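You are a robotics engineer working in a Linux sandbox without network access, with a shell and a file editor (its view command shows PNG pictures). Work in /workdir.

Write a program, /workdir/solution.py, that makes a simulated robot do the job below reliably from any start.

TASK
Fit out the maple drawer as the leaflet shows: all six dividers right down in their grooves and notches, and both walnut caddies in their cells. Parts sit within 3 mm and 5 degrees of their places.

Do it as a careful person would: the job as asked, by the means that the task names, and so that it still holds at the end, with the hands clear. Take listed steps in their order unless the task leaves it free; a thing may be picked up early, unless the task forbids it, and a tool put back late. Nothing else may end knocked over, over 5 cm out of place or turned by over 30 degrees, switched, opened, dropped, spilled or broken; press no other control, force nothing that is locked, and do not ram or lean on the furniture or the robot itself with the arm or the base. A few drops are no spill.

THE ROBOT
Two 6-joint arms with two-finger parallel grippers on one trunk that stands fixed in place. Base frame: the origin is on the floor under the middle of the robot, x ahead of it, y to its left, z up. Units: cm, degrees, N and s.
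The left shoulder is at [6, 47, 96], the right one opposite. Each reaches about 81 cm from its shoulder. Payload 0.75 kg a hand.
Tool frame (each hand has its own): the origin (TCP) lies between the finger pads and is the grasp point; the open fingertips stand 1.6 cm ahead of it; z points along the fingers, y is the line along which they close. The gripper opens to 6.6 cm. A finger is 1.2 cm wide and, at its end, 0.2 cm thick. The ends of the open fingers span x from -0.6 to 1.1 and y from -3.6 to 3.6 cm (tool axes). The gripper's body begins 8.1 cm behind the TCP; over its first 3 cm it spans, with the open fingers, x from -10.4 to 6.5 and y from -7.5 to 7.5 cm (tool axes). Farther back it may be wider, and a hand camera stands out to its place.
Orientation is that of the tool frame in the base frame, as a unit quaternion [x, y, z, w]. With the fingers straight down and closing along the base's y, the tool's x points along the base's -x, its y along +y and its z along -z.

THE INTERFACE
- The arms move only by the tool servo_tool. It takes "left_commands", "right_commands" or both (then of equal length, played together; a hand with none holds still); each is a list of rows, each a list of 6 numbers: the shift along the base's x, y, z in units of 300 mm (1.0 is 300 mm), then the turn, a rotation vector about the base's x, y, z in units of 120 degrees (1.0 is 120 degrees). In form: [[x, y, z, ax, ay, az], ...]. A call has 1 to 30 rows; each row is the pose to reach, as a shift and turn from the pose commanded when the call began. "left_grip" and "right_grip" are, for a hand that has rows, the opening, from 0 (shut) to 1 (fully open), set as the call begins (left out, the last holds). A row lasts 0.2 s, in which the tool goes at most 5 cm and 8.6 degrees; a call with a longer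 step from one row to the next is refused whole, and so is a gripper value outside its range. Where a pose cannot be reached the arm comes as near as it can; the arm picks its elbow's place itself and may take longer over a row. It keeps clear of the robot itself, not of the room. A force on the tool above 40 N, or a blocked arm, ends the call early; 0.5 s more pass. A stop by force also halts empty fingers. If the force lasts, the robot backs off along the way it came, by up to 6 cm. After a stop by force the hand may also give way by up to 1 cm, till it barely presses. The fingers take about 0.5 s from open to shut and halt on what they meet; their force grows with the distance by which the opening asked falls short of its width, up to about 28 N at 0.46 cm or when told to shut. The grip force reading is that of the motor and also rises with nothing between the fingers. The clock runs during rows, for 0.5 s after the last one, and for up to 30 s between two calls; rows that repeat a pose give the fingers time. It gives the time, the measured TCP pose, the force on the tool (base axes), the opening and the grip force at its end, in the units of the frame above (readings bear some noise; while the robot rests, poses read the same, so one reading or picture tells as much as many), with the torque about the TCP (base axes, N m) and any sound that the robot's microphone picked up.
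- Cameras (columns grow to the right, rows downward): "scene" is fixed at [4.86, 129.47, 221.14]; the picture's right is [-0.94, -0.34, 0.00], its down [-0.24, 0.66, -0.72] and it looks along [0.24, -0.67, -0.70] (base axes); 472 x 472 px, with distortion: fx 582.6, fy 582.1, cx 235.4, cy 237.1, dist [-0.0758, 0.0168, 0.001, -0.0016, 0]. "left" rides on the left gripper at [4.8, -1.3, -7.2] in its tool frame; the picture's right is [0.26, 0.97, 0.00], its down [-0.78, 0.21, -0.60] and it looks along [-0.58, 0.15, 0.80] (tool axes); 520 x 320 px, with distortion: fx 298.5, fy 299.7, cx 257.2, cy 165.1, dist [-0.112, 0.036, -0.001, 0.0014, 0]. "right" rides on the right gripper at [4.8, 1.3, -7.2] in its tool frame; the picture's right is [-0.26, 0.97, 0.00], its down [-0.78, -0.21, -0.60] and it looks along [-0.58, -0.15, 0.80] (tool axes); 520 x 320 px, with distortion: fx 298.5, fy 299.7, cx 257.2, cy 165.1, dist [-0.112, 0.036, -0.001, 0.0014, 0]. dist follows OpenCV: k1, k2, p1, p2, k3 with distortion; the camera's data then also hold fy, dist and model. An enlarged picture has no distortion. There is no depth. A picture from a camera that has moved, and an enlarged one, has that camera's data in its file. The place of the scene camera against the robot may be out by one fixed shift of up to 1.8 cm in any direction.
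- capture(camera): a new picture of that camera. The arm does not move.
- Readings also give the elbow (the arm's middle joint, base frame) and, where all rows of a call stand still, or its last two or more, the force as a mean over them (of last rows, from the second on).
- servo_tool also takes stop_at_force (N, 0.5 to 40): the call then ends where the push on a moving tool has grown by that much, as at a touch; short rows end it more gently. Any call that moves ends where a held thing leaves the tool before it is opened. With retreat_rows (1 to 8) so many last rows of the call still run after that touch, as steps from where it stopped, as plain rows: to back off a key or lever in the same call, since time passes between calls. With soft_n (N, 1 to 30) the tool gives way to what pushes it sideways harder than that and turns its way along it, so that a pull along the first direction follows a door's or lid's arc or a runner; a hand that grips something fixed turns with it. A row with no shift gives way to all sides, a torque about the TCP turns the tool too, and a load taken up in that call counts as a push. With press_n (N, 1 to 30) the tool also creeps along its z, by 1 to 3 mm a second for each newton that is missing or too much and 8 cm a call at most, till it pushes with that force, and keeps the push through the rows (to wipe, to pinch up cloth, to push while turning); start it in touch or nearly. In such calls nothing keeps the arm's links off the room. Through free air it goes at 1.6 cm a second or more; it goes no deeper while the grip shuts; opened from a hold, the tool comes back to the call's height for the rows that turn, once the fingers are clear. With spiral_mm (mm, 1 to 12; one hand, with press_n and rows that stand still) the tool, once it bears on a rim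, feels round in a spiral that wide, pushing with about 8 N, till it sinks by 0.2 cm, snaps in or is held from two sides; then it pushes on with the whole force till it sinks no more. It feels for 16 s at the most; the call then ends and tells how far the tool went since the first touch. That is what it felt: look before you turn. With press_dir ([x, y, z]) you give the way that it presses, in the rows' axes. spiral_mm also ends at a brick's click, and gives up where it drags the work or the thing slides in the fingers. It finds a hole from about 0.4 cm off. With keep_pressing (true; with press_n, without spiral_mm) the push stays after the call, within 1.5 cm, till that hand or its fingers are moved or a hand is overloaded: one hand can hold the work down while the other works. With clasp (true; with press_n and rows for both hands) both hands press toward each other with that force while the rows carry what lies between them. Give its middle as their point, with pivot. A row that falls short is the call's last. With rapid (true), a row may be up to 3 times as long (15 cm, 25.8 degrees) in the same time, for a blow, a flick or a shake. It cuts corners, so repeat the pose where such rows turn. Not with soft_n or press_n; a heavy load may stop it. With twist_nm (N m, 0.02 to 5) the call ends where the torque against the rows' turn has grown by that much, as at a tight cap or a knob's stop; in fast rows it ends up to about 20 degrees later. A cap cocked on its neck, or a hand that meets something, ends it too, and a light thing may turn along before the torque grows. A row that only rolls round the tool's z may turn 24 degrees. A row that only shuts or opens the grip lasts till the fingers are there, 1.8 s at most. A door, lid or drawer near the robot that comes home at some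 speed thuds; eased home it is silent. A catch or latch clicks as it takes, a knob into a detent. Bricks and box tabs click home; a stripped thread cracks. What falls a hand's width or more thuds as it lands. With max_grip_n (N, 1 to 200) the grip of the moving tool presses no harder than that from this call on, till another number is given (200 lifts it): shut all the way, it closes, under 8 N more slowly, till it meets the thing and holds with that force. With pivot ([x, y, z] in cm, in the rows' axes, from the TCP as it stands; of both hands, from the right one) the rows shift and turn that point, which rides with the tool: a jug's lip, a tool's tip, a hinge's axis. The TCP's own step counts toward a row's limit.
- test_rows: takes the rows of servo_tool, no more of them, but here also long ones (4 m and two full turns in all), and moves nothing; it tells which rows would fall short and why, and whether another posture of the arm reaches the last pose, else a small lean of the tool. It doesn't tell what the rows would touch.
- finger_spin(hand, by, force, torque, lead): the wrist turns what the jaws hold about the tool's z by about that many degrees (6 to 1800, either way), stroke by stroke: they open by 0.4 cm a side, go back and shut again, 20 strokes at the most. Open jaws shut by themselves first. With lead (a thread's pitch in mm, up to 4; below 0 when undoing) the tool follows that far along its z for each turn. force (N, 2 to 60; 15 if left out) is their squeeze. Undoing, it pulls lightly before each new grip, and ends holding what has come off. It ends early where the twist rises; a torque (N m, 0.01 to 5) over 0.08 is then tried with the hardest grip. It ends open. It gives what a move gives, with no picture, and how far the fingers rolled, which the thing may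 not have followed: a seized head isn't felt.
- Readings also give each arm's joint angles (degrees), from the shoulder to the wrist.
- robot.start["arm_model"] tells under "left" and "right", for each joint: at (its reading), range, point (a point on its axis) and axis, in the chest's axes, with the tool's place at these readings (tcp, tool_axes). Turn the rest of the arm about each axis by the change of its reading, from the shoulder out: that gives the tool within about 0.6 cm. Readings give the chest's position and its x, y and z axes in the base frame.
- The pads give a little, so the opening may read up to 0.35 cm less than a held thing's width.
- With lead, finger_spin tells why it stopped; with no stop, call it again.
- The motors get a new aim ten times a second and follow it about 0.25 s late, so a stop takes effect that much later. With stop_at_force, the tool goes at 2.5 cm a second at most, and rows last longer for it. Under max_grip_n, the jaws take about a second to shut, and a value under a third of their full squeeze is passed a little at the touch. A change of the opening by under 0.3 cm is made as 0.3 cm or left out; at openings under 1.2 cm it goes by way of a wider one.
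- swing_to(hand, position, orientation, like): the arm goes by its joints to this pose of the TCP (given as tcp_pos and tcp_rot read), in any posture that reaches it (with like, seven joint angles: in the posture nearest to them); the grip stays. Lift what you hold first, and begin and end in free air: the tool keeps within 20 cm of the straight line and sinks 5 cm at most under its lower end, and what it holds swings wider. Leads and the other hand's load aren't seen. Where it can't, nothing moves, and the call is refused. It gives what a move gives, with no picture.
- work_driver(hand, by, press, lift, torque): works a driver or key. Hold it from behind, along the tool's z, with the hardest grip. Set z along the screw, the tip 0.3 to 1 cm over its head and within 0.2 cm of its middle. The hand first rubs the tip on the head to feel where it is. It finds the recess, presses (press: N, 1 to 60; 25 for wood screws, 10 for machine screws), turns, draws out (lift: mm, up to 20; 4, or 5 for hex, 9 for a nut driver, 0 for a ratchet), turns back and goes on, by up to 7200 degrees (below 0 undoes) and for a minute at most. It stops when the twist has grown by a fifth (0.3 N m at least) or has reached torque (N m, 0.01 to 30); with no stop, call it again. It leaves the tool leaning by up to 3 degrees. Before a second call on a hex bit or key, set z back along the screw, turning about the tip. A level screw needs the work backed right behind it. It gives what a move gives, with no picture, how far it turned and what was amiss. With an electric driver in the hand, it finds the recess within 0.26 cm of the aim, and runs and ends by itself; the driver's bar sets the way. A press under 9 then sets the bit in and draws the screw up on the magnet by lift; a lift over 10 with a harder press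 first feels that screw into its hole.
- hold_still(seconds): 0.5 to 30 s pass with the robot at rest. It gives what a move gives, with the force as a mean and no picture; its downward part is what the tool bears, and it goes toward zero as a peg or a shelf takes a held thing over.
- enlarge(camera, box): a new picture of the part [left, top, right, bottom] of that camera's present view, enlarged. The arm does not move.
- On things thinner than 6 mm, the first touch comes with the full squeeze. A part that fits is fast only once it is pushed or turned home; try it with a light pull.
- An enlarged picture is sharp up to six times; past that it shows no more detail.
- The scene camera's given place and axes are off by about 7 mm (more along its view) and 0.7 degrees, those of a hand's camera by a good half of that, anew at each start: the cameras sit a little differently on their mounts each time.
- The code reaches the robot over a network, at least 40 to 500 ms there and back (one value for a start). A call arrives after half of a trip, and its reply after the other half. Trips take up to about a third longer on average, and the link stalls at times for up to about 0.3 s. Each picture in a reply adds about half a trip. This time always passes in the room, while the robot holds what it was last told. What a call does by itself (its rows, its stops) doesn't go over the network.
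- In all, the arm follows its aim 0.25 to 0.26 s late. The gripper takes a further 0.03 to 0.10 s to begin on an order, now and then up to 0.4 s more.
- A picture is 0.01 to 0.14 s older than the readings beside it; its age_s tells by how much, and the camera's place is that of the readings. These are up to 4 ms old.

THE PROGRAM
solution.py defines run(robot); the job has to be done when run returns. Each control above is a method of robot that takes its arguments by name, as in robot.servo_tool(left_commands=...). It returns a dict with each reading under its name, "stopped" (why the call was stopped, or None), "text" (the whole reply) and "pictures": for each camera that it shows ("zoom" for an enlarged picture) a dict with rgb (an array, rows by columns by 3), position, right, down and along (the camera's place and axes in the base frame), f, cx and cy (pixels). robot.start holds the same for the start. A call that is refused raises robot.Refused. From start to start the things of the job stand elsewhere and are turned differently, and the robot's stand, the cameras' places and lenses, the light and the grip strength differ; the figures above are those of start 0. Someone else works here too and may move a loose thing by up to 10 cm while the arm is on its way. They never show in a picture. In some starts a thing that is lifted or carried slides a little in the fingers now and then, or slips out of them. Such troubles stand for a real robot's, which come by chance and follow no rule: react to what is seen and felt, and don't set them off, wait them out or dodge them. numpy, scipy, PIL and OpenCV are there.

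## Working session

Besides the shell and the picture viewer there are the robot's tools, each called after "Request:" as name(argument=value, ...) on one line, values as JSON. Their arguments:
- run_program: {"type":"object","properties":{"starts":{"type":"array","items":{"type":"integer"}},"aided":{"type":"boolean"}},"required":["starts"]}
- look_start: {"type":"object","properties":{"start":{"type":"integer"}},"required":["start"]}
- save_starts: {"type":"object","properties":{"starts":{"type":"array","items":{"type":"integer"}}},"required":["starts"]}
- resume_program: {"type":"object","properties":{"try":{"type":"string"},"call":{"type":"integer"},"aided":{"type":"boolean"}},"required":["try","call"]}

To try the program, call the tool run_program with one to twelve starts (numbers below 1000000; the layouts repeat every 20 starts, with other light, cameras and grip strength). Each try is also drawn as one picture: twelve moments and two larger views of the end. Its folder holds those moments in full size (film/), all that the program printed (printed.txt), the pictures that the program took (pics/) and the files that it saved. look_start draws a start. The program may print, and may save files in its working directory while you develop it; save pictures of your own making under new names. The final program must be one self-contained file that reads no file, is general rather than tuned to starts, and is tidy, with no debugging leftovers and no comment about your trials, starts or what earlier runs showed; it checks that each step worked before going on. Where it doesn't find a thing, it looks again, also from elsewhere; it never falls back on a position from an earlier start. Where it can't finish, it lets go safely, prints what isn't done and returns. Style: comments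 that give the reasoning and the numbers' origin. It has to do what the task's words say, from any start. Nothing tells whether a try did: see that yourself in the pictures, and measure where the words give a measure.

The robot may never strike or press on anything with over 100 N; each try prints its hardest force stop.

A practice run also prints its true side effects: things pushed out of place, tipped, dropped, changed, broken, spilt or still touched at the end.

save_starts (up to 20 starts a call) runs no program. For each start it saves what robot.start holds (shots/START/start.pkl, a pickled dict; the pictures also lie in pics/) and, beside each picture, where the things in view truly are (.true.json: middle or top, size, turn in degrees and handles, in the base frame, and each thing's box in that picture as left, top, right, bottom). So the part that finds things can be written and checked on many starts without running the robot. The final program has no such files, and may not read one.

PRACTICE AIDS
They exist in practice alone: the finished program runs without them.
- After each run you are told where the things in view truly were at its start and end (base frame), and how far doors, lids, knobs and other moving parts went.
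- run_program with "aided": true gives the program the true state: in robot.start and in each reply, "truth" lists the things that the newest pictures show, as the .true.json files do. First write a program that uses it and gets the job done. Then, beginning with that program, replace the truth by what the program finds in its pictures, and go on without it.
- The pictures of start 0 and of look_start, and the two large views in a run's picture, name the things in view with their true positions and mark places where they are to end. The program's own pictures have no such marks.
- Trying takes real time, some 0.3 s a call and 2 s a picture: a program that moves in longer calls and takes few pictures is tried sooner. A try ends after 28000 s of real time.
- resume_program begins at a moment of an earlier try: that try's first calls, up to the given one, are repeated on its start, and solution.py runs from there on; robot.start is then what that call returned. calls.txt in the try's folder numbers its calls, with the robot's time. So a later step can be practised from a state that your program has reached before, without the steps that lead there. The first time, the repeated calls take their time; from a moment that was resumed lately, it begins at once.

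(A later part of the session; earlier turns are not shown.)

```bash
cd /workdir; cat src/p7_plan.py; cat src/p9_job.py
```

```text
# ---------------------------------------------------------------- planning

AJAR = 2.6      # the opening with which the fingers pass a plate: 9 mm to spare on each side
LIFT = 8.6      # this far above its place, a part clears the drawer's rim by over 2 cm
PEEK = 3.4      # this far from a grasp, the open fingers are still clear of the part
RELAY = 6.0     # the cost of one more move: about that of a grasp 10 cm off the middle
HALF_TURN = pose(rot(Z, np.pi))
FROM_TIPS = pose(p=(-0.45, 0, -1.6))        # the tool's origin, from between the fingers' ends


class Grasp:
    """A tool pose in a part's axes, the side (out) from which the hand comes, and the width
    between the pads. The fingertips may be aimed by give into what the part lies on."""

    def __init__(self, cost, pose, out, width, give=0.0):
        self.cost, self.pose, self.out, self.width, self.give = cost, pose, out, width, give
        self.opening = min(max(width + 1.4, AJAR), OPEN)

    def back(self, distance):
        return pose(p=distance * self.out) @ self.pose

    def way(self):
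        """Tool poses and openings as the hand comes to the part."""
        return [(self.back(self.give), self.opening), (self.back(PEEK), OPEN), (self.back(LIFT), OPEN)]

    def suits(self, shape, pads=()):
        """Whether the hand passes the part, and these points, in the part's axes, are on its wood."""
        solid = np.tile(np.eye(4), (len(shape.boxes), 1, 1)), shape.boxes[:, 0], shape.boxes[:, 1]
        return (box_distance(moved(self.pose, hand_balls(self.opening)), solid) > 0.4
                and all(box_distance(np.array([[*point, 0]]), solid) < 0 for point in pads))


class Poke(Grasp):
    """Shut fingers that come down behind a part to push it."""

    def __init__(self, cost, pose, out):
        super().__init__(cost, pose, out, 0.0, give=0.7)
        self.opening = 0.0

    def way(self):
        return [(self.back(self.give), 0.0), (self.back(PEEK), 0.0), (self.back(LIFT), OPEN)]


@functools.lru_cache(maxsize=None)
def pinches(shape):
    """The grasps in which a part can be put in: from above, on its upright plate. Leaning along
    the plate gains reach. Off the middle, the part may turn in the fingers."""
    pad, found = [[x, 0, z] for x in (-0.4, 0.45, 1.3) for z in (0, 1.4)], []
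    for along, lean, flip in itertools.product(np.arange(-11.25, 11.3, 0.75), range(-45, 46, 5), (0, np.pi)):
        # The middle of the pads, 4 mm off the tool's axis, comes 1 cm below the top edge.
        G = pose(rot(Y, lean * DEG) @ rot(Z, flip) @ DOWN, (along, 0, shape.high[Z] - 1)) @ pose(p=(-0.4, 0, 0))
        grasp = Grasp((along / 4) ** 2 + (lean / 28) ** 2, G, np.eye(3)[Z], 0.8 if shape is SHAPES['caddy'] else THICK)
        if grasp.suits(shape, apply(G, pad)):
            found.append(grasp)
    return found


@functools.lru_cache(maxsize=None)
def holds(shape):
    """The grasps for a part that has fallen: from any side, across an axis that fits the fingers."""
    found = []
    for side, across, sign in itertools.product((X, Y, Z), (X, Y, Z), (-1, 1)):
        width = 2 * shape.half[across]
        if side == across or width > OPEN:
            continue
        out, closing = sign * np.eye(3)[side], np.eye(3)[across]
        face = pose(np.c_[np.cross(closing, out), closing, out], shape.middle + out * shape.half)
        ends = shape.half[3 - side - across] - 0.7
        spots = np.linspace(-ends, ends, 2 * int(ends / 1.1) + 1) if ends > 0 else [0]
        depths = [2.2] if width < 1 else [0.75, 1.5]
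        for along, lean, flip, depth in itertools.product(spots, range(-45, 46, 15), (0, np.pi), depths):
            G = face @ pose(rot(Y, lean * DEG) @ rot(Z, flip) @ DOWN, (along, 0, -depth)) @ FROM_TIPS
            cost = (np.hypot(along, shape.half[side] - depth) / 5) ** 2 + (lean / 30) ** 2 + 2 * (depth < 1)
            grasp = Grasp(cost, G, out, width, give=0.7 * (depth < 1))
            pads = [[along + x, y * (width / 2 - 0.1), -0.2] for x in (-0.6, 0, 0.6) for y in (-1, 1)]
            if grasp.suits(shape, apply(face, pads)):
                found.append(grasp)
    return found


def pokes(shape, P, side):
    """The pokes at the middle of one side of a part that lies at P, leaning any way."""
    found, way = [], -unit(P[:3, :3] @ side * [1, 1, 0])
    spot = apply(P, shape.middle + side * shape.half) - (0, 0, 0.25)
    leans = [(0, 0)] + list(itertools.product((20, 40), range(0, 360, 45)))
    for (lean, towards), turn in itertools.product(leans, range(0, 360, 90)):
        R = rot(Z, np.arctan2(way[Y], way[X]) + towards * DEG) @ rot(Y, lean * DEG) @ rot(Z, (turn - towards) * DEG)
        behind = (Poke((lean / 30) ** 2 + short, inv(P) @ pose(R @ DOWN, spot - short * way) @ FROM_TIPS, P[Z, :3])
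                  for short in (1.0, 1.5, 2.0, 2.5, 3.0))
        found += itertools.islice((poke for poke in behind if poke.suits(shape)), 1)
    return found


def strain(arm, poses):
    """How near to a straight elbow, a straight wrist or a limit the arm is at these tool poses."""
    cost = 0
    for T in poses:
        q = arm.angles_for(T)
        if q is None:
            return np.inf
        bends = np.array([q[2] - arm.links.crank, q[4]]) / DEG
        cost += (np.maximum(38 - bends, 0) ** 2).sum() / 150 + (q[3] / 2) ** 2 + (q[5] / 2.8) ** 8
    return cost


def squeeze(room):
    """The cost of coming this near to something."""
    return (max(1.2 - room, 0) / 0.5) ** 2 if room > 0.35 else np.inf


def meeting(held, opening, grasp):
    """The cost of a grasp on a part that the other hand has at the tool pose held."""
    taker = np.concatenate([moved(G, hand_balls(wide, SHUN)) for G, wide in grasp.way()])
    return squeeze(ball_distance(moved(held, hand_balls(opening)), taker) - 0.3)


def cheapest(options, extra):
    """The best of some options (cost, ...), with a further cost added that is slow to work out."""
    best = (np.inf,)
    for cost, *option in sorted(options, key=lambda option: option[0]):
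        if cost >= best[0]:
            break
        best = min(best, (cost + extra(*option), *option), key=lambda option: option[0])
    return best


class Planner(Survey):
    """Choosing hands and grasps. Neither arm reaches everything, so a part may have to be stood
    down in the drawer's middle by one hand and taken on by the other. One that has fallen over
    is picked up as it lies and handed to the other hand, which can then pinch it from above.

    Poses of parts are in the drawer's axes; None stands for "in a hand"."""

    daring = 0.0    # how much of the clearance is given up, where nothing else gets at a part

    def reach(self, arm, P, grasp):
        if P is None:
            return np.inf if arm.held else 0
        T = self.drawer.pose() @ P
        return strain(arm, [T @ grasp.back(LIFT), T @ grasp.pose])

    def crowding(self, arm, P, grasp, boxes):
        if P is None:
            giver = self.other(arm)
            return meeting(inv(giver.held.local), giver.width + 1.4, grasp)
        T, room = self.drawer.pose() @ P, np.inf
        for tool, opening in [(T @ G, wide) for G, wide in grasp.way()] + [(raised(T @ grasp.pose, LIFT), AJAR)]:
            q = arm.angles_for(tool)
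            if q is None or room < 0.35:
                return np.inf
            room = min(room, box_distance(arm.balls(q, opening), boxes) + self.daring)
        return squeeze(room)

    def offers(self, start, grasps):
        """(cost, arm, grasp) for each way of taking a part that is within reach."""
        options = ((grasp.cost + self.misses[grasp] + self.reach(arm, start, grasp), arm, grasp)
                   for arm in self.arms for grasp in grasps)
        return [option for option in options if option[0] < np.inf]

    def leg(self, part, start, goals):
        """The cheapest (cost, arm, grasp, goal) for one move."""
        boxes = self.boxes(without=[part])
        options = [(cost + self.reach(arm, goal, grasp), arm, grasp, goal)
                   for cost, arm, grasp in self.offers(start, pinches(part.shape)) for goal in goals]
        return cheapest(options, lambda arm, grasp, goal: sum(self.crowding(arm, P, grasp, boxes) for P in (start, goal)))

    def stands(self, part):
        """Where a part can stand for a while, with a cost where that is tight: a divider on
        the floor of a lane or cell, a caddy on top of a crossing."""
        if part in self.caddies:
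            spots = itertools.product((FRONT_RAIL, BACK_RAIL), (-INNER, INNER), [FLOOR + TALL])
        else:
            spots = itertools.product(((FRONT_RAIL + WALL - HALF_X) / 2, (FRONT_RAIL + BACK_RAIL) / 2), [0], [FLOOR])
        boxes = self.boxes(without=[part])
        for spot, turn in itertools.product(spots, range(0, 360, 10)):
            P = pose(rot(Z, turn * DEG), spot)
            room = box_distance(part_balls(part.shape, self.drawer.pose() @ raised(P, 1), 0.6), boxes)
            if room > 0.4:
                yield 3 * max(1 - room, 0), P

    def relay(self, part, start, goals):
        """The cheapest first move by way of a stand, with the cost of both moves."""
        onward = [(RELAY + tight + self.leg(part, stand, goals)[0], stand) for tight, stand in self.stands(part)]
        cost, *stand = cheapest(onward, lambda stand: self.leg(part, start, [stand])[0])
        return (cost, *self.leg(part, start, stand)[1:]) if stand else (cost,)

    def rescue(self, part, start, goals):
        """The cheapest (cost, arm, grasp, None) for just taking a part, so that the other hand
        has room for a pinch that gets it further."""
        boxes = self.boxes(without=[part])
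        onward = {self.other(arm): [(grasp.cost + min(3 * RELAY, *(self.reach(arm, goal, grasp) for goal in goals)), grasp)
                                    for grasp in pinches(part.shape)] for arm in self.arms}
        least = {arm: min(cost for cost, _ in options) for arm, options in onward.items()}

        def extra(arm, grasp, _):
            cost = self.crowding(arm, start, grasp, boxes) - least[arm]
            if cost < np.inf:
                cost += cheapest(onward[arm], lambda pinch: meeting(grasp.pose, grasp.opening, pinch))[0]
            return cost

        offers = self.offers(start, holds(part.shape))
        return cheapest([(cost + least[arm], arm, grasp, None) for cost, arm, grasp in offers], extra)

    def slides(self, part, start, way):
        """Where a push along a way may take a part: until it runs into something, or towards
        the table's edges. It may graze what it leans on."""
        K, boxes = self.drawer.pose(), self.boxes(without=[part])
        board, first = SHAPES['board'].high[:2] - 1, apply(start, part.shape.middle)[:2]
        room = lambda P: box_distance(part_balls(part.shape, K @ raised(P, 0.2), 0.8), boxes)
        least = min(room(start), 0) - 0.3
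        for gone in range(1, 19):
            P = pose(p=gone * way) @ start
            if room(P) < least or (abs(first + gone * way[:2]) > np.maximum(board, abs(first))).any():
                return
            if gone % 3 == 0:
                yield gone, P

    def shove(self, part, start, blindly=False):
        """The cheapest (cost, arm, poke, place) for pushing a part to where it can be taken.
        Blindly, any push will do, in the hope that the part comes to lie better."""
        boxes, options = self.boxes(without=[part]), []
        grasps = [grasp for grasp in holds(part.shape) if (start[:3, :3] @ grasp.out)[Z] > 0.2]
        for side in np.r_[np.eye(3), -np.eye(3)]:
            way = -start[:3, :3] @ side
            offers = self.offers(start, pokes(part.shape, start, side)) if abs(way[Z]) < 0.6 else []
            offers = [(cost + self.crowding(arm, start, poke, boxes), arm, poke) for cost, arm, poke in offers]
            offers = [offer for offer in offers if offer[0] < np.inf]
            for gone, place in self.slides(part, start, unit(way * [1, 1, 0])) if offers else ():
                ease = (10 * self.rng.random() if blindly else
                        cheapest(self.offers(place, grasps), lambda arm, grasp: self.crowding(arm, place, grasp, boxes))[0])
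                options += [(cost + gone / 3 + ease, arm, poke, place) for cost, arm, poke in offers]
                if ease < RELAY and not blindly:
                    break

        def on_the_way(arm, poke, place):
            return max(self.crowding(arm, P, poke, boxes) for P in np.linspace(start, place, 9))
        return cheapest(options, on_the_way)

    def plan(self, part, goals):
        """The next move towards one of the goals, as (cost, arm, grasp, place). A part that is
        hemmed in is pushed free, and failing that the fingers may brush past things."""
        start = None if any(arm.held for arm in self.arms) else part.pose_in(self.drawer)
        for self.daring in (0.0, 0.3, 0.6):
            best = self.leg(part, start, goals)
            if best[0] > RELAY:
                best = min(best, self.relay(part, start, goals), key=lambda option: option[0])
            if best[0] == np.inf:
                best = self.rescue(part, start, goals)
            if best[0] == np.inf and start is not None:
                best = self.shove(part, start)
            if best[0] < np.inf:
                return best
        return best if start is None else self.shove(part, start, blindly=True)

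    def rendezvous(self, taker, grasp):
        """Angles for the hand that holds a part at which the other one can take it over: low
        above the drawer, so that it would not fall far."""
        giver = self.other(taker)
        held, boxes = inv(giver.held.local), self.boxes(without=[giver.held])
        K, centred, options = self.drawer.pose(), pose(p=-giver.held.shape.middle), []
        for _ in range(12000):
            place = self.rng.uniform((-8, -10, 13), (6, 10, 32))
            T = K @ pose(Rotation.from_quat(self.rng.normal(size=4)).as_matrix(), place) @ centred
            cost = strain(giver, [T @ held, T @ held @ pose(p=(0, 0, -LIFT))])
            if cost < np.inf:
                options.append((cost + strain(taker, [T @ grasp.back(LIFT), T @ grasp.pose]) + place[Z] / 5, T))

        def crowding(T):
            giving = self.balls(giver, giver.angles_for(T @ held))
            taking = np.concatenate([taker.balls(taker.angles_for(T @ grasp.back(d)), AJAR) for d in (0, LIFT)])
            apart = ball_distance(giving[giving[:, 3] >= 4], taking[taking[:, 3] >= 4])     # wrists and arms
            return squeeze(min(box_distance(np.r_[giving, taking], boxes) - 3, apart - 5))

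        cost, *T = cheapest(options, crowding)
        print('   rendezvous', cost, len(options), T and T[0][:3, 3])  # dbg
        return giver.angles_for(T[0] @ held) if T else None


# ---------------------------------------------------------------- the job

PATIENCE = 7200     # seconds; the job takes about 1000 without mishaps


def places():
    """Where each part belongs, in the leaflet's order. Rails and caddies fit either way round."""
    def both_ways(P):
        return [P, P @ HALF_TURN]
    return ([both_ways(pose(rot(Z, np.pi / 2), (x, 0, FLOOR))) for x in (BACK_RAIL, FRONT_RAIL)]
            + [[pose(p=(x, side * y, FLOOR))] for x, y in ((0, INNER), (SHORT_AT, OUTER)) for side in (1, -1)]
            + [both_ways(pose(p=(CELL[X], side * CELL[Y], FLOOR))) for side in (-1, 1)])


class Fitter(Handler):
    """The job from beginning to end."""

    def seat_of(self, part, goals):
        """The goal that the part sits in, if any. The task allows 3 mm and 5 degrees; some of
        that is kept for errors of sight."""
        middle = pose(p=(0, 0, TALL / 2))
        for goal in goals if part in self.known else ():
            miss = gap(part.pose_in(self.drawer) @ middle, goal @ middle)
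            if norm(miss[:3]) < 0.21 and norm(miss[3:]) < 3.75 * DEG:
                return goal
        return None

    def advance(self, part, goals):
        """Make the next move with a part."""
        cost, *move = self.plan(part, goals)
        if not move:
            raise Trouble(f'no hand gets at the {part.name}')
        arm, grasp, place = move
        print(part.name, f'cost {cost:.1f}', arm.name, grasp.pose[:3, 3], grasp.pose[:3, 2], grasp.width, None if place is None else place[:3, 3], 'from', part.pose_in(self.drawer)[:3, 3], 'daring', self.daring, len(self.robot.calls))  # dbg
        if isinstance(grasp, Poke):
            self.push(arm, part, grasp, place)
            return self.locate(part)
        self.take(arm, part, grasp)
        if place is None:
            return self.show(arm, part.pose_in(self.drawer))
        if not any(place is goal for goal in goals):
            self.set_down(arm, place)
            self.let_go(arm)
        elif part in self.caddies:
            self.drop_in(arm, place)
            self.let_go(arm)
        else:
            Insertion(self, arm, place).run()
            self.let_go(arm)
            # Its grooves guide it; what is open is whether it is right down.
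            part.reset(self.drawer, place, SEATED + spread((0, 0, 0.1), (0, 0.3, 0)))
        if not self.sees(part, arm):
            raise Astray(f'the {part.name} is not where it was left')
        print('   left at', gap(part.pose_in(self.drawer), place) * [10, 10, 10, 57, 57, 57])  # dbg

    def free_hands(self):
        for arm in self.arms:
            if arm.held and arm.grips():
                self.put_by(arm)
            if arm.held:
                self.let_go(arm)

    def fit_in(self, part, goals, trouble=None):
        """Get a part into its place. After any trouble it is looked for anew, and unless it has
        only shifted in a hand, put down first."""
        for _ in range(20):
            if self.arms[0].time > PATIENCE:
                break
            try:
                holders = [arm for arm in self.arms if arm.held and arm.grips()]
                if holders and isinstance(trouble, Astray):
                    self.show(holders[0], part.pose_in(self.drawer))
                elif trouble:
                    self.free_hands()
                    self.locate(part, likely=goals)
                trouble, part.seat = None, self.seat_of(part, goals)
                if part.seat is not None:
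                    return
                self.advance(part, goals)
            except (Trouble, self.robot.Refused) as new:
                print(f'Trying again: {new}.')
                trouble = new
        raise Trouble(f'the {part.name} could not be put in its place')

    def review(self):
        """Look at the full drawer from three sides, in case that later work has upset earlier.
        What is missed is looked for, and put right unless it is a rail that others lie on."""
        views, votes = [], collections.Counter()
        for _ in range(3):
            view = self.look_at(apply(self.drawer.pose(), (0, 0, RIM)), views)
            votes.update(self.examine(view))
            views.append(view.pin(self.drawer))
        for part, goals in zip(self.parts, places()):
            print('   review', part.name, votes[part], min((gap(part.pose_in(self.drawer), g) for g in goals), key=lambda d: norm(d[3:])) * [10, 10, 10, 57, 57, 57])  # dbg
            if votes[part] <= 0:
                part.seat = None
                self.locate(part, likely=goals)
                part.seat = self.seat_of(part, goals)
                if part not in self.parts[:2]:
                    self.fit_in(part, goals)

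    def work(self):
        self.find_kit()
        for arm in self.arms:
            self.calibrate(arm)
        self.find_leaflet()
        self.locate(*self.caddies)
        print('kit', unstep(self.board.pose()))  # dbg
        for k, goals in enumerate(places()):
            checkpoint(self, k)  # dbg
            if k == len(self.dividers):     # the caddies are alike; each takes the cell that suits it
                self.parts[k:] = sorted(self.caddies, key=lambda caddy: self.plan(caddy, goals)[0])
            self.fit_in(self.parts[k], goals)
        self.review()

    def finish(self):
        """Leave the hands empty and clear, and tell what is not done."""
        for action in [self.free_hands] + [lambda arm=arm: self.go(arm, self.home(arm)) for arm in self.arms]:
            try:
                action()
            except (Trouble, self.robot.Refused) as trouble:
                print(f'While clearing away: {trouble}.')
        undone = [part.name for part in self.parts if part.seat is None]
        print('Not in place: ' + ', '.join(undone) + '.' if undone else 'The drawer is fitted out.')


def run(robot):
    fitter = Fitter(robot)
    try:
        fitter.work()
    except (Trouble, robot.Refused) as trouble:
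        print(f'Giving up: {trouble}.')
    finally:
        fitter.finish()
```

```bash
cd /workdir; cat src/p8_fit.py; cat dev/e8.py dev/e8b.py dev/e6.py dev/rec.py
```

```text
# ---------------------------------------------------------------- handling

SEATED = spread((0.03, 0.035, 0.03), (0.6, 0.08, 0.15))      # a divider's play in its grooves


class Handler(Planner):
    """Taking a part, watching it with the other hand's camera, and letting it go."""

    def around(self, part):
        corners = apply(part.pose(), part.shape.corners * [1.15, 1.15, 1])
        return np.r_[corners, corners - (0, 0, 3)]

    def approach(self, arm, part, grasp):
        """Come to just short of a grasp, looking twice on the way: someone may have moved the
        part meanwhile, or it may have slid in the other hand. A hand that leans much has the
        part in view only the second time."""
        self.go(arm, arm.angles_for(part.pose() @ grasp.back(LIFT)))
        for distance in (LIFT, PEEK):
            if distance < LIFT:
                arm.line(part.pose() @ grasp.back(distance), 0.9)
            elif len(Edges(self.view(arm), self.known, [part]).owner) < 60:
                continue
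            self.other(arm).check_grip()
            part.loosen(spread(0.05, 0.2) * (5 if self.other(arm).held else 1), grasp.pose)
            if not any(self.examine(self.photograph(arm), part)[part] > 0 for _ in range(2)) and not part.unmoved:
                raise Astray(f'the {part.name} is not where it was')
        part.unmoved = False
        arm.grip(grasp.opening)

    def take(self, arm, part, grasp):
        """Grasp a part, and lift it or have the other hand let it go."""
        giver = self.other(arm)
        if giver.held:
            self.go(giver, self.rendezvous(arm, grasp))
        self.approach(arm, part, grasp)
        T, arm.width = part.pose() @ grasp.pose, grasp.width
        arm.line(T, 0.5, free=not grasp.give, stop_at_force=15)
        if norm(gap(arm.tool.pose(), T)[:3]) < 0.8 + grasp.give:
            arm.grip(0)
        print('   opening', arm.opening, gap(arm.tool.pose(), T) * [10, 10, 10, 57, 57, 57])  # dbg
        if not arm.grips():
            self.misses[grasp] += 3
            self.withdraw(arm, part.pose()[:3, :3] @ grasp.out)
            raise Astray(f'the fingers missed the {part.name}')
        # The pads set the plane of a pinched plate. Within it, the pose is as good as the approach was.
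        part.reset(arm.tool, inv(grasp.pose), np.zeros(6))
        part.loosen(spread((0.25, 0.02, 0.25), (0.3 if grasp.width < 1 else 4, 1.5, 0.3)), grasp.pose)
        arm.held, part.seat = part, None
        if giver.held:
            giver.held = None
            self.withdraw(giver, -giver.tool.pose()[:3, Z])
        else:
            arm.line(raised(T, 2), 0.4, free=False)
            arm.check_grip()
            arm.line(raised(T, LIFT), 0.9)
        arm.check_grip()

    def withdraw(self, arm, way=None):
        """Open a little, as the fingers may stand close to a wall, and draw back before opening
        fully: as steeply as the fingers' plane allows, unless the way is given."""
        start = arm.tool.pose()
        if way is None:
            way = unit(start[:3, X] * start[Z, X] + start[:3, Z] * (start[Z, Z] - 0.01))
        arm.grip(max(AJAR, arm.width + 1.4))
        for distance, pace in ((3.5, 0.5), (7.5, 1.0)):
            if arm.angles_for(pose(p=distance * way) @ start, 3 * DEG) is not None:
                arm.line(pose(p=distance * way) @ start, pace)
        arm.grip(OPEN)

    def push(self, arm, part, poke, place):
        """Set the shut fingers down behind a part and push it along. They back off before they
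        rise, or they would lift it."""
        self.go(arm, arm.angles_for(part.pose() @ poke.back(LIFT)))
        self.examine(self.photograph(arm), part)
        start, end = part.pose() @ poke.pose, self.drawer.pose() @ place @ poke.pose
        arm.grip(0)
        try:
            if arm.line(start, 0.5, free=False, stop_at_force=15):
                if arm.line(end, 0.5, free=False, stop_at_force=15):
                    part.reset(self.drawer, place, spread(1, 5))
                arm.line(pose(p=0.8 * unit(gap(start, end)[:3])) @ arm.tool_at(arm.goal), 0.4, free=False)
        finally:
            arm.line(raised(arm.tool_at(arm.goal), LIFT), 0.9)
            arm.grip(OPEN)

    def station(self, arm, place):
        """Send the other arm to where its camera tells most about the held part."""
        watcher, part, K = self.other(arm), arm.held, self.drawer.pose()
        lowered = np.r_[self.balls(arm), self.balls(arm, arm.angles_for(self.carry_to(arm, place), 0))]
        prior = np.diag(spread(0.3, 1.5) ** -2)
        ends = [np.c_[np.eye(3), -skew(corner)] for corner in part.shape.corners]

        def doubt(q):
            view = self.planned_view(watcher, q)
            edges = Edges(view, self.known, [part], 5)
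            C = np.linalg.inv(prior + edges.slope.T * edges.precision(view) @ edges.slope)
            return sum(np.trace(A @ C @ A.T) for A in ends)

        size = part.shape.high[X]
        options = [q for q in self.viewpoints(watcher, apply(K @ place, (0, 0, 6)), (18 + size / 2, 32 + size / 2), 60)
                   if ball_distance(watcher.balls(q), lowered) > 6]
        for q in sorted(options, key=doubt)[:5]:
            route = self.route(watcher, q)
            if route and watcher.travel(route):
                return

    def pictures(self, part, arm):
        """A part as the free hand, the scene camera and the hand that works on it see it; each
        tells least about the direction of its own sight. The fullest view comes first, as it is
        the least likely to mistake an edge."""
        views = [self.photograph(camera, self.around(part) if camera is not arm else None)
                 for camera in (self.other(arm), None, arm)]
        return sorted(views, key=lambda view: -len(Edges(view, self.known, [part]).owner))

    def sees(self, part, arm):
        """Correct a part's pose by new pictures. True if more of them show it than miss it."""
        return sum(self.examine(view, part)[part] for view in self.pictures(part, arm)) > 0

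    def watch(self, arm):
        """Measure the held part against the drawer. It turns easily in the fingers, the arm bends
        under a push, and what is fitted has play. Gives the part's pose in the drawer's axes."""
        part = arm.held
        arm.hand.loosen(0.5 * arm.WANDER)
        for divider in self.dividers:
            if divider.seat is not None:
                divider.relax(0.8, SEATED, divider.seat)
        for slip in (1, 5, 12, 12):
            arm.check_grip()
            if slip > 5:
                self.station(arm, part.pose_in(self.drawer))
            part.loosen(slip * spread((0.1, 0.005, 0.1), (0.05, 1.2, 0.05)), inv(part.local))
            if self.sees(part, arm):
                return part.pose_in(self.drawer)
        raise Trouble(f'the {part.name} is not seen in the fingers')

    def carry_to(self, arm, P):
        """The tool's pose that puts the held part at P, given in the drawer's axes."""
        return self.drawer.pose() @ P @ inv(arm.held.local)

    def check_way_round(self, arm):
        """Notches or an open top may have been hidden where the held part lay; now they show."""
        part, views, merits = arm.held, self.pictures(arm.held, arm), []
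        ways = [part.local @ flip for flip in part.shape.flips]
        for part.local in ways:
            merits.append(self.try_out(part, views)[0])
        print('   flips', np.round(merits))  # dbg
        merits[0] = max(merits[0], 0) + 8       # another way has to fit, and better: a notch is worth 15 to 30
        part.local = ways[np.argmax(merits)]
        if np.argmax(merits):
            raise Astray(f'the {part.name} is held another way round')

    def show(self, arm, place):
        """Have a first look at the held part, from where the way to a place will be in view."""
        arm.check_grip()
        self.station(arm, place)
        if arm.held in self.dividers or arm.width > 1:      # a caddy pinched by its partition is upright
            self.check_way_round(arm)
        self.watch(arm)

    def bring(self, arm, above, place):
        """Carry the held part to a pose above its place."""
        self.go(arm, arm.angles_for(self.carry_to(arm, above)))
        self.show(arm, place)

    def steer(self, arm, target, within, free, look=True):
        """Take the held part to a pose, by sight or by the readings. The joints stick, so the aim
        is moved on by what is missing. Gives the shift that is left."""
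        aim = target
        for _ in range(5):
            arm.line(self.carry_to(arm, aim), free=free, stop_at_force=20)
            miss = gap(self.watch(arm) if look else arm.held.pose_in(self.drawer), target)[:3]
            self.note2(arm, target, miss)  # dbg
            if (abs(miss) < within).all() or miss[Z] > 0.6:
                break
            aim = pose(p=-0.6 * miss.clip(-0.2, 0.2)) @ aim
        return miss

    def lower(self, arm, place, stages):
        """Lower the held part through stages (height above its place, tolerances). Where it
        lands on something, it goes back a stage."""
        stage = 0
        for _ in range(len(stages) + 12):
            height, within = stages[stage]
            miss = self.steer(arm, raised(place, height), within, free=stage == 0 or 0.5 < height < 4)
            stage = stage + 1 if miss[Z] < 0.35 else max(stage - 1, 0)
            if stage == len(stages):
                return
        raise Trouble(f'the {arm.held.name} does not go down')

    def set_down(self, arm, place):
        self.bring(arm, raised(place, RIM + 2.8 - place[Z, 3]), place)
        self.lower(arm, place, [(0.8, (0.3, 0.3, 0.5)), (-0.1, (0.4, 0.4, 0.2))])

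    def drop_in(self, arm, cell):
        """A caddy has 1.5 mm of play to the back and front, where it has to pass the rim and then
        the dividers' tops, and 3 mm to the sides. Below their tops it hardly shows, so the last
        centimetre goes by the readings. Pressed on the floor it would skid, so it is let go a
        millimetre above that."""
        self.bring(arm, raised(cell, LIFT), cell)
        tight, loose = (0.08, 0.18, 0.3), (0.25, 0.25, 0.3)
        self.lower(arm, cell, [(6.35, tight), (5.4, tight), (4.3, loose), (1.0, loose)])
        self.steer(arm, raised(cell, 0.1), (0.2, 0.1, 0.15), free=False, look=False)

    def let_go(self, arm):
        arm.held.reset(self.drawer, arm.held.pose_in(self.drawer), spread(0.15, 1.0))
        arm.held = None
        self.withdraw(arm)

    def put_by(self, arm):
        """Lower the held part straight down until it rests on something."""
        part, T = arm.held, arm.tool.pose()
        boxes, depth = self.boxes(without=[part]), 0.0
        while (box_distance(np.r_[part_balls(part.shape, raised(part.pose(), -depth), 0.6),
                                  moved(raised(T, -depth), hand_balls(arm.opening))], boxes) > 0
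               and arm.angles_for(raised(T, -depth - 0.1), 3 * DEG) is not None):
            depth += 0.1
        arm.line(raised(T, -depth), 0.5, free=False, stop_at_force=15)


class Insertion:
    """The way of a held divider into its place. Grooves and notches have lead-ins at their sides,
    but lengthwise there is half a millimetre of play, which is finer than the arm moves. So one
    end goes in first, 2 mm short of its groove's back, and is eased against that; then the rest
    follows. A stage that failed is taken back and done again.

    Poses are told by the depths of the two bottom corners below the rim, the leading one first,
    by the shift towards the leading end, and by how far the other end is swung aside."""

    PLAY, DIP = 0.05, 0.55

    def __init__(self, handler, arm, goal):
        self.handler, self.arm, self.part, self.goal = handler, arm, arm.held, goal
        # A short divider has a groove at its front end only. The others lead with the end that
        # is nearer to the fingers, so that they cannot wedge.
        self.short = self.part.name == 'short divider'
        self.tilt = 0.0 if self.short else 1.1
        self.turn = HALF_TURN if self.short or inv(self.part.local)[X, 3] < 0 else pose()
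        self.half = self.part.shape.high[X]
        self.mouth = goal @ self.turn @ pose(p=(self.half, 0, RIM - FLOOR))     # the leading corner at the rim
        self.beside = 0.0       # a trial shift to the side, for when the sight misleads
        self.drift = 0.0        # how far the other end has been seen to stray aside as it comes down

    def pose(self, first, second, shift=0.0, aside=0.0):
        R = rot(Z, -aside / (2 * self.half)) @ rot(Y, (first - second) / (2 * self.half))
        return self.mouth @ pose(R, (shift, self.beside, -first)) @ pose(p=(-self.half, 0, 0)) @ self.turn

    def state(self):
        """The shift, and the sideways offsets and depths of both corners, as now believed."""
        P = inv(self.mouth) @ self.part.pose_in(self.handler.drawer) @ self.turn
        x, y, z = apply(P, [(self.half, 0, 0), (-self.half, 0, 0)]).T
        return x[0], y - self.beside, -z

    def move(self, first, second, shift=0.0, aside=0.0, pace=0.3, look=True):
        T = self.handler.carry_to(self.arm, self.pose(first, second, shift, aside))
        self.arm.line(T, pace, free=first < 0, stop_at_force=20)
        before = self.state()  # dbg
        if look:
            self.handler.watch(self.arm)
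        self.handler.note(self.arm, (first, second, shift, aside), before, self.state() if look else None)  # dbg
        return self.state()

    def engage(self):
        """From just above the rim, dip the leading corner in."""
        short = self.PLAY - 0.22
        for _ in range(3):
            shift, offsets, _ = self.move(-0.55, -0.55 - self.tilt, short, pace=0.4)
            if max(abs(shift - short), abs(offsets[0])) < 0.18:
                break
        for depth in (self.DIP, self.DIP + 0.2):
            shift, _, depths = self.move(depth, depth - self.tilt, short)
            if depths[0] > self.DIP / 2:
                return shift > self.PLAY - GROOVE + 0.02
        return False

    def ease(self, first, second):
        """Lead it against the groove's back. The joints stick, so the aim may have to go beyond
        that; too far beyond, the other end swings aside. Gives the aim that did it, or None."""
        aim = np.array([self.PLAY + 0.04, 0])
        for _ in range(5):
            shift, offsets, _ = self.move(first, second, *aim, look=False)
            miss = np.array([min(shift - self.PLAY + 0.03, 0), offsets[1]])
            if miss[0] > -0.03 and abs(miss[1]) < 0.1:
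                return aim
            aim -= np.clip(miss * [1, 0.6], -0.1, 0.1)
            if aim[0] > self.PLAY + 0.3:
                break
        return None

    def enter(self):
        """Get both ends in, to below the dividers' tops, which are 0.8 under the rim."""
        if not self.engage():
            return False
        for harder in (0, 0.04, 0.08):
            aim = self.ease(self.DIP, self.DIP - self.tilt)
            if aim is None:
                return False
            if not self.short:
                _, offsets, depths = self.move(0.6, 0.7, aim[0] + harder, aim[1] - self.drift)
                if depths.min() < 0.25:
                    self.drift = np.clip(self.drift + 0.7 * offsets[1], -0.3, 0.3)
                    continue
            return self.move(1.7, 1.7, aim[0] - 0.04, pace=0.4)[2].min() > 1.1
        return False

    def cross(self):
        """Pass the depth of 3.4, where the notches' ends meet. No second groove lines a short
        divider up for that, so it stays against the back of its first."""
        lead = self.PLAY + 0.05 if self.short else 0.0
        for _ in range(3):
            if self.move(4.3, 4.3, lead, pace=0.4)[2].min() > 3.85:
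                return True
            self.move(2.7, 2.7, lead)
            aim = self.ease(2.7, 2.7)
            lead = lead if aim is None else aim[0]
        return False

    def seat(self):
        """Go down to the floor, aiming a little deeper for the arm's lag."""
        floor = RIM - FLOOR
        return any(self.move(floor + more, floor + more)[2].min() > floor - 0.2 for more in (0.15, 0.3, 0.45))

    def run(self):
        self.handler.bring(self.arm, self.pose(-2.8, -2.8 - self.tilt), self.goal)
        for attempt, self.beside in enumerate((0, 0, 0, 0.12, -0.12, 0, 0.2, -0.2, 0, 0)):
            if attempt % 3 == 2:
                self.handler.station(self.arm, self.goal)
            if self.enter() and self.cross() and self.seat():
                return
        raise Trouble(f'the {self.part.name} does not go in')


# practice drops: the fingers are opened part-way along a carry, to have fallen parts to work on
import random
_bring=Handler.bring
DEV['cap']=1700
def bring(self,arm,above,place):
    part=arm.held
    if 'rng' not in DEV:
        S=self.robot.start['pictures']['scene']; R=DEV['rng']=random.Random(int(1000*abs(S['position'][0]))+int(S['f']*100)); DEV['dropped']=set(); DEV['which']=R.sample(range(8),NDROP)
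    R=DEV['rng']
    if part not in DEV['dropped'] and self.parts.index(part) in DEV['which']:
        DEV['dropped'].add(part); goal=arm.angles_for(self.carry_to(arm,above)); route=self.route(arm,goal)
        if route:
            pts=np.concatenate([np.linspace(a,b,30) for a,b in zip([arm.q]+route,route)]); share=R.choice([0,R.random(),R.random(),R.random(),R.random()])
            k=int(share*(len(pts)-1)); print('While practising: drop of',part.name,'at',round(share,2),'call',len(self.robot.calls))
            if k>2: arm.travel([route[j] for j in range(k//30)]+[pts[k]])
            nxt=pts[min(k+6,len(pts)-1)] if k>2 else arm.q
            aims=np.linspace(arm.aim,nxt+arm.lag(nxt,0),6)[1:]; arm.goal=nxt
            arm.send(aims,**{f'{arm.name}_grip':R.choice([0.2,0.3,0.5])}); arm.grip(0); arm.check_grip()
    return _bring(self,arm,above,place)
Handler.bring=bring
NDROP=4
# practice drops: the fingers are opened part-way along a carry, to have fallen parts to work on
import random
_bring=Handler.bring
DEV['cap']=1700
def bring(self,arm,above,place):
    part=arm.held
    if 'rng' not in DEV:
        S=self.robot.start['pictures']['scene']; R=DEV['rng']=random.Random(int(1000*abs(S['position'][0]))+int(S['f']*100)); DEV['dropped']=set(); DEV['which']=R.sample(range(6),3)+[R.choice([6,7])]
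    R=DEV['rng']
    if part not in DEV['dropped'] and self.parts.index(part) in DEV['which']:
        DEV['dropped'].add(part); goal=arm.angles_for(self.carry_to(arm,above)); route=self.route(arm,goal)
        if route:
            pts=np.concatenate([np.linspace(a,b,30) for a,b in zip([arm.q]+route,route)]); share=R.uniform(0.03,0.4)
            k=int(share*(len(pts)-1)); print('While practising: drop of',part.name,'at',round(share,2),'call',len(self.robot.calls))
            if k>2: arm.travel([route[j] for j in range(k//30)]+[pts[k]])
            nxt=pts[min(k+6,len(pts)-1)] if k>2 else arm.q
            aims=np.linspace(arm.aim,nxt+arm.lag(nxt,0),6)[1:]; arm.goal=nxt
            arm.send(aims,**{f'{arm.name}_grip':R.choice([0.2,0.3,0.5])}); arm.grip(0); arm.check_grip()
    return _bring(self,arm,above,place)
Handler.bring=bring
NDROP=4
_run=run
_rec=Survey.recognise
def recognise(self,part,near,likely,views):
    DEV['r']=DEV.get('r',0)+1
    if DEV['r']>2 and DEV['r']<30: Saver(open(f"rec_{DEV['r']}.pkl",'wb')).dump(((self,part,near,likely,views,truth_all(self.robot)),0,self.robot.start))
    _rec(self,part,near,likely,views); print('   truth',truth_of(self.robot,part.name,apply(part.pose(),part.shape.middle)),'rec',DEV['r'],'drawer',self.drawer.pose()[:3,3])
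def truth_all(robot): return [c[2]['truth'] for c in robot.calls[-8:] if c[2].get('truth')]
Survey.recognise=recognise
_send=Arm.send
def send(self,*a,**k):
    if len(self.robot.calls)>DEV.get('cap',1000): raise End
    return _send(self,*a,**k)
Arm.send=send
import builtins
def print(*a,**k):
    with open('dbg.txt','a') as f: builtins.print(*a,file=f)
    if str(a[0] if a else '').startswith(('Trying','Giving','Not in','The drawer','real','CAPPED','While')): builtins.print(*a)
def run(robot):
    rec=Recorder(robot); t=time.time()
    try: _run(rec)
    except Exception: import traceback; builtins.print(traceback.format_exc()); raise
    except End: print('CAPPED')
    finally: print('real',round(time.time()-t),'cpu',round(time.process_time()),'calls',len(rec.calls))
# ---- development only
import pickle, os, time
class Recorder:
    def __init__(s,robot):
        s._r=robot; s.Refused=robot.Refused; s.start=robot.start; s.calls=[]
    def __getattr__(s,name):
        f=getattr(s._r,name)
        def call(**kw):
            r=f(**kw); s.calls.append((name,kw,r)); return r
        return call
    def save(s): pickle.dump(dict(start=s.start,calls=s.calls),open('log.pkl','wb')); pickle.dump(LOOKLOG,open('looks.pkl','wb'))
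np.set_printoptions(precision=2,suppress=True,linewidth=200)
def draw(view,sc=2):
    im=np.clip(view.rgb,0,255).astype(np.uint8); im[view.hidden]=im[view.hidden]//2+np.array([0,0,70],np.uint8)
    im=cv2.resize(im,None,fx=sc,fy=sc,interpolation=cv2.INTER_CUBIC)
    return im
def overlay(w,view,sc=2):
    im=draw(view,sc); e=Edges(view,w.known,w.known[1:],5)
    for p in e.pixel: cv2.circle(im,tuple(np.round((p+.5)*sc-.5).astype(int)),1,(0,255,0),-1)
    return im
_examine=Workplace.examine
LOOKLOG=[]
DEV=dict(n=0,save=True,dir='.')
def examine(self,view,subject=None,**kw):
    t=time.process_time(); b=self.blur(view,self.drawer); before=[k.pose() for k in self.known]; view.refresh(); T0=view.T.copy()
    votes=_examine(self,view,subject,**kw); good=[k for k,v in votes.items() if v>0]; DEV['n']+=1; held=[a.held for a in self.arms if a.held]
    LOOKLOG.append(dict(n=DEV['n'],call=len(getattr(self.robot,'calls',[])),hidden=np.packbits(view.hidden),size=view.hidden.shape,f=view.f,centre=view.centre,T=view.T.copy(),T0=T0,before=before,
        names=[k.name for k in self.known],poses=[k.pose() for k in self.known],seen=[k in good for k in self.known],held=[k in held for k in self.known],subject=[k is subject for k in self.known],
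        cam='scene' if view.frame is self.scene else 'own' if any(a.held and a.hand is view.frame for a in self.arms) else 'hand'))
    cam='scene' if view.frame is self.scene else ([a.name for a in self.arms if a.hand is view.frame]+['pinned'])[0]
    print(f"  look {DEV['n']} call {len(getattr(self.robot,'calls',[]))} {cam} f{view.f:.0f} blur {b:.0f}",' '.join(f"{k.name[:3]}{'' if k in good else '!'}:{a:.2f}/{n}" for k,(a,n) in view.found.items() if n),f'{time.process_time()-t:.1f}s')
    if DEV['save']: cv2.imwrite(f"{DEV['dir']}/v{DEV['n']:03d}.jpg",overlay(self,view)[...,::-1])
    return votes
Workplace.examine=examine
def truth_of(robot,name,near):
    tr=[c[2]['truth'] for c in robot.calls[-6:] if c[2].get('truth')]
    key={'two-notch divider':'two-notch'}.get(name,name)
    ts=[t for t in (tr[-1] if tr else []) if key in t['name']]
    if not ts: return ''
    t=min(ts,key=lambda t:norm(np.array(t['centre'])-near)); return f"{t['centre']} {t['yaw']} {t['tilt']} {t['foot_top_z']}"
def note(self,arm,target,before,after):
    f=lambda e:'s%5.1f y%5.1f%5.1f d%5.1f%5.1f'%(10*e[0],*10*e[1],*10*e[2]); G=inv(arm.held.local)
    print('@  %5.1f%5.1f%5.1f%5.1f |'%tuple(10*np.array(target)),f(before),'->',f(after) if after else '',f'lean {np.arctan2(G[0,2],-G[2,2])/DEG:.1f}',G[[0,2],3],truth_of(self.robot,arm.held.name,arm.held.pose()[:3,3]) if after else '')
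Fitter.note=note
class Saver(pickle.Pickler):
    def persistent_id(s,o):
        if isinstance(o,Recorder): return 'robot'
        if isinstance(o,type) and globals().get(o.__name__) is o: return 'class:'+o.__name__
        if isinstance(o,Shape): return 'shape:'+[k for k,v in SHAPES.items() if v is o][0]
def checkpoint(w,tag):
    Saver(open(f'state_{tag}.pkl','wb')).dump((w,len(w.robot.calls)+DEV.get('base',0),{k:v for k,v in w.robot.start.items()})); print('checkpoint',tag,'at call',len(w.robot.calls)+DEV.get('base',0))
def restore(path,robot):
    class L(pickle.Unpickler):
        def persistent_load(s,k): return robot if k=='robot' else globals()[k[6:]] if k.startswith('class:') else SHAPES[k[6:]]
    w,n,start=L(open(path,'rb')).load(); DEV['base']=n; now=robot.start; robot.start=start
    return w,now
class End(BaseException): pass
class Replay:
    Refused=RuntimeError
    def __init__(s,path): L=pickle.load(open(path,'rb')); s.start=L['start']; s.log=L['calls']; s.n=0
    def __getattr__(s,name):
        def call(**kw):
            if s.n>=len(s.log): raise End
            n,k,r=s.log[s.n]; s.n+=1
            assert n==name and k.keys()==kw.keys(),(s.n,n,name,k.keys(),kw.keys())
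            return r
        return call
def note2(self,arm,target,miss):
    G=inv(arm.held.local)
    print('@@ h %5.1f miss'%(10*target[2,3]-6),(10*miss).round(1),f'lean {np.arctan2(G[0,2],-G[2,2])/DEG:.1f}',G[[0,2],3],truth_of(self.robot,arm.held.name,arm.held.pose()[:3,3]))
Fitter.note2=note2
_line=Arm.line
LAGLOG=[]
def line(self,B,pace=0.3,free=True,**o):
    q0=self.q.copy(); lags=self.lags.copy(); r=_line(self,B,pace,free,**o)
    if r and free: LAGLOG.append((self.name,q0,self.goal.copy(),self.q.copy(),lags,self.held is not None,pace)); pickle.dump(LAGLOG,open('lag.pkl','wb'))
    return r
Arm.line=line
```

```bash
cd /workdir; ls runs | tail -14; d=runs/023_start52; grep -v '^  look\|^   colour\|^@' $d/dbg.txt | tail -42 | cut -c1-220; sed -n '515,535p' $d/calls.txt | cut -c1-260
```

```text
022_start73
022_start79
023_start42
023_start52
023_start58
023_start67
023_start80
023_start81
023_start84
023_start86
023_start88
023_start91
023_start93
023_start96
   opening 0.5 [-1.55  0.84 -1.08  0.3   0.27  0.01]
   flips [72. 43. 26. 43.]
   left at [ 0.69 -0.75  0.36 -0.09  0.25 -0.26]
checkpoint 5 at call 428
short divider cost 1.5 right [0.4 0.  4. ] [ 0.  0. -1.] 0.6 [ -7.6 -10.2   0.6] from [  0.06 -39.09  -0.01] daring 0.0 428
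   opening 0.5 [ 0.29  0.54 -0.36 -0.08  0.09  0.11]
While practising: drop of short divider at 0.14 call 437
Trying again: the short divider has left the fingers.
   edges 47 3 of 3 [ 51.49 -38.17  77.6 ] xyz [-0.19 -0.02 -0.41] [-84. -10.  45.  21.  13.  25.  47.  21.  13.  26.  46.  21.  13.  27.  45.  20.  12.  24.  46.  46.  46.  46.  27.]
   truth [52.3, -36.7, 77.7] 1.0 0 [75.2, 80.2] rec 6 drawer [51.51 -2.87 75.16]
short divider cost 0.0 right [0.4 0.  4. ] [ 0.  0. -1.] 0.6 [ -7.6 -10.2   0.6] from [  0.85 -35.3   -0.04] daring 0.0 449
   opening 0.5 [-0.61  0.42  0.49  0.09 -0.24 -0.08]
   flips [62. 30. 36. 29.]
   left at [ 0.24  0.15 -0.08 -0.33  0.41  0.06]
checkpoint 6 at call 512
caddy cost 9.4 left [-1.13  0.    4.46] [ 0.34  0.   -0.94] 0.8 [-4.1  5.1  5.6] from [ 6.73 40.51  0.08] daring 0.0 512
   opening 0.69 [ 0.86 -0.31  2.07 -0.02 -0.31 -0.27]
While practising: drop of caddy at 0.16 call 522
Trying again: row 1 steps farther than a row can; nothing moved.
Trying again: row 1 steps farther than a row can; nothing moved.
Trying again: row 1 steps farther than a row can; nothing moved.
Trying again: row 1 steps farther than a row can; nothing moved.
Trying again: row 1 steps farther than a row can; nothing moved.
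Trying again: row 1 steps farther than a row can; nothing moved.
Trying again: row 1 steps farther than a row can; nothing moved.
Trying again: row 1 steps farther than a row can; nothing moved.
Trying again: row 1 steps farther than a row can; nothing moved.
Trying again: row 1 steps farther than a row can; nothing moved.
Trying again: row 1 steps farther than a row can; nothing moved.
Trying again: row 1 steps farther than a row can; nothing moved.
Trying again: row 1 steps farther than a row can; nothing moved.
Trying again: row 1 steps farther than a row can; nothing moved.
Trying again: row 1 steps farther than a row can; nothing moved.
Trying again: row 1 steps farther than a row can; nothing moved.
Trying again: row 1 steps farther than a row can; nothing moved.
Trying again: row 1 steps farther than a row can; nothing moved.
Trying again: row 1 steps farther than a row can; nothing moved.
Trying again: row 1 steps farther than a row can; nothing moved.
Giving up: the caddy could not be put in its place.
While clearing away: row 1 steps farther than a row can; nothing moved.
Not in place: caddy, caddy.
real 2381 cpu 228 calls 525
515 1065.0 s enlarge
516 1068.2 s servo_tool
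517 1068.4 s enlarge
518 1070.3 s servo_tool
519 1073.9 s servo_tool
520 1075.5 s servo_tool
521 1078.4 s servo_tool
522 1081.8 s servo_tool
523 1085.5 s servo_tool
524 1120.5 s servo_tool
525 1124.5 s servo_tool
```

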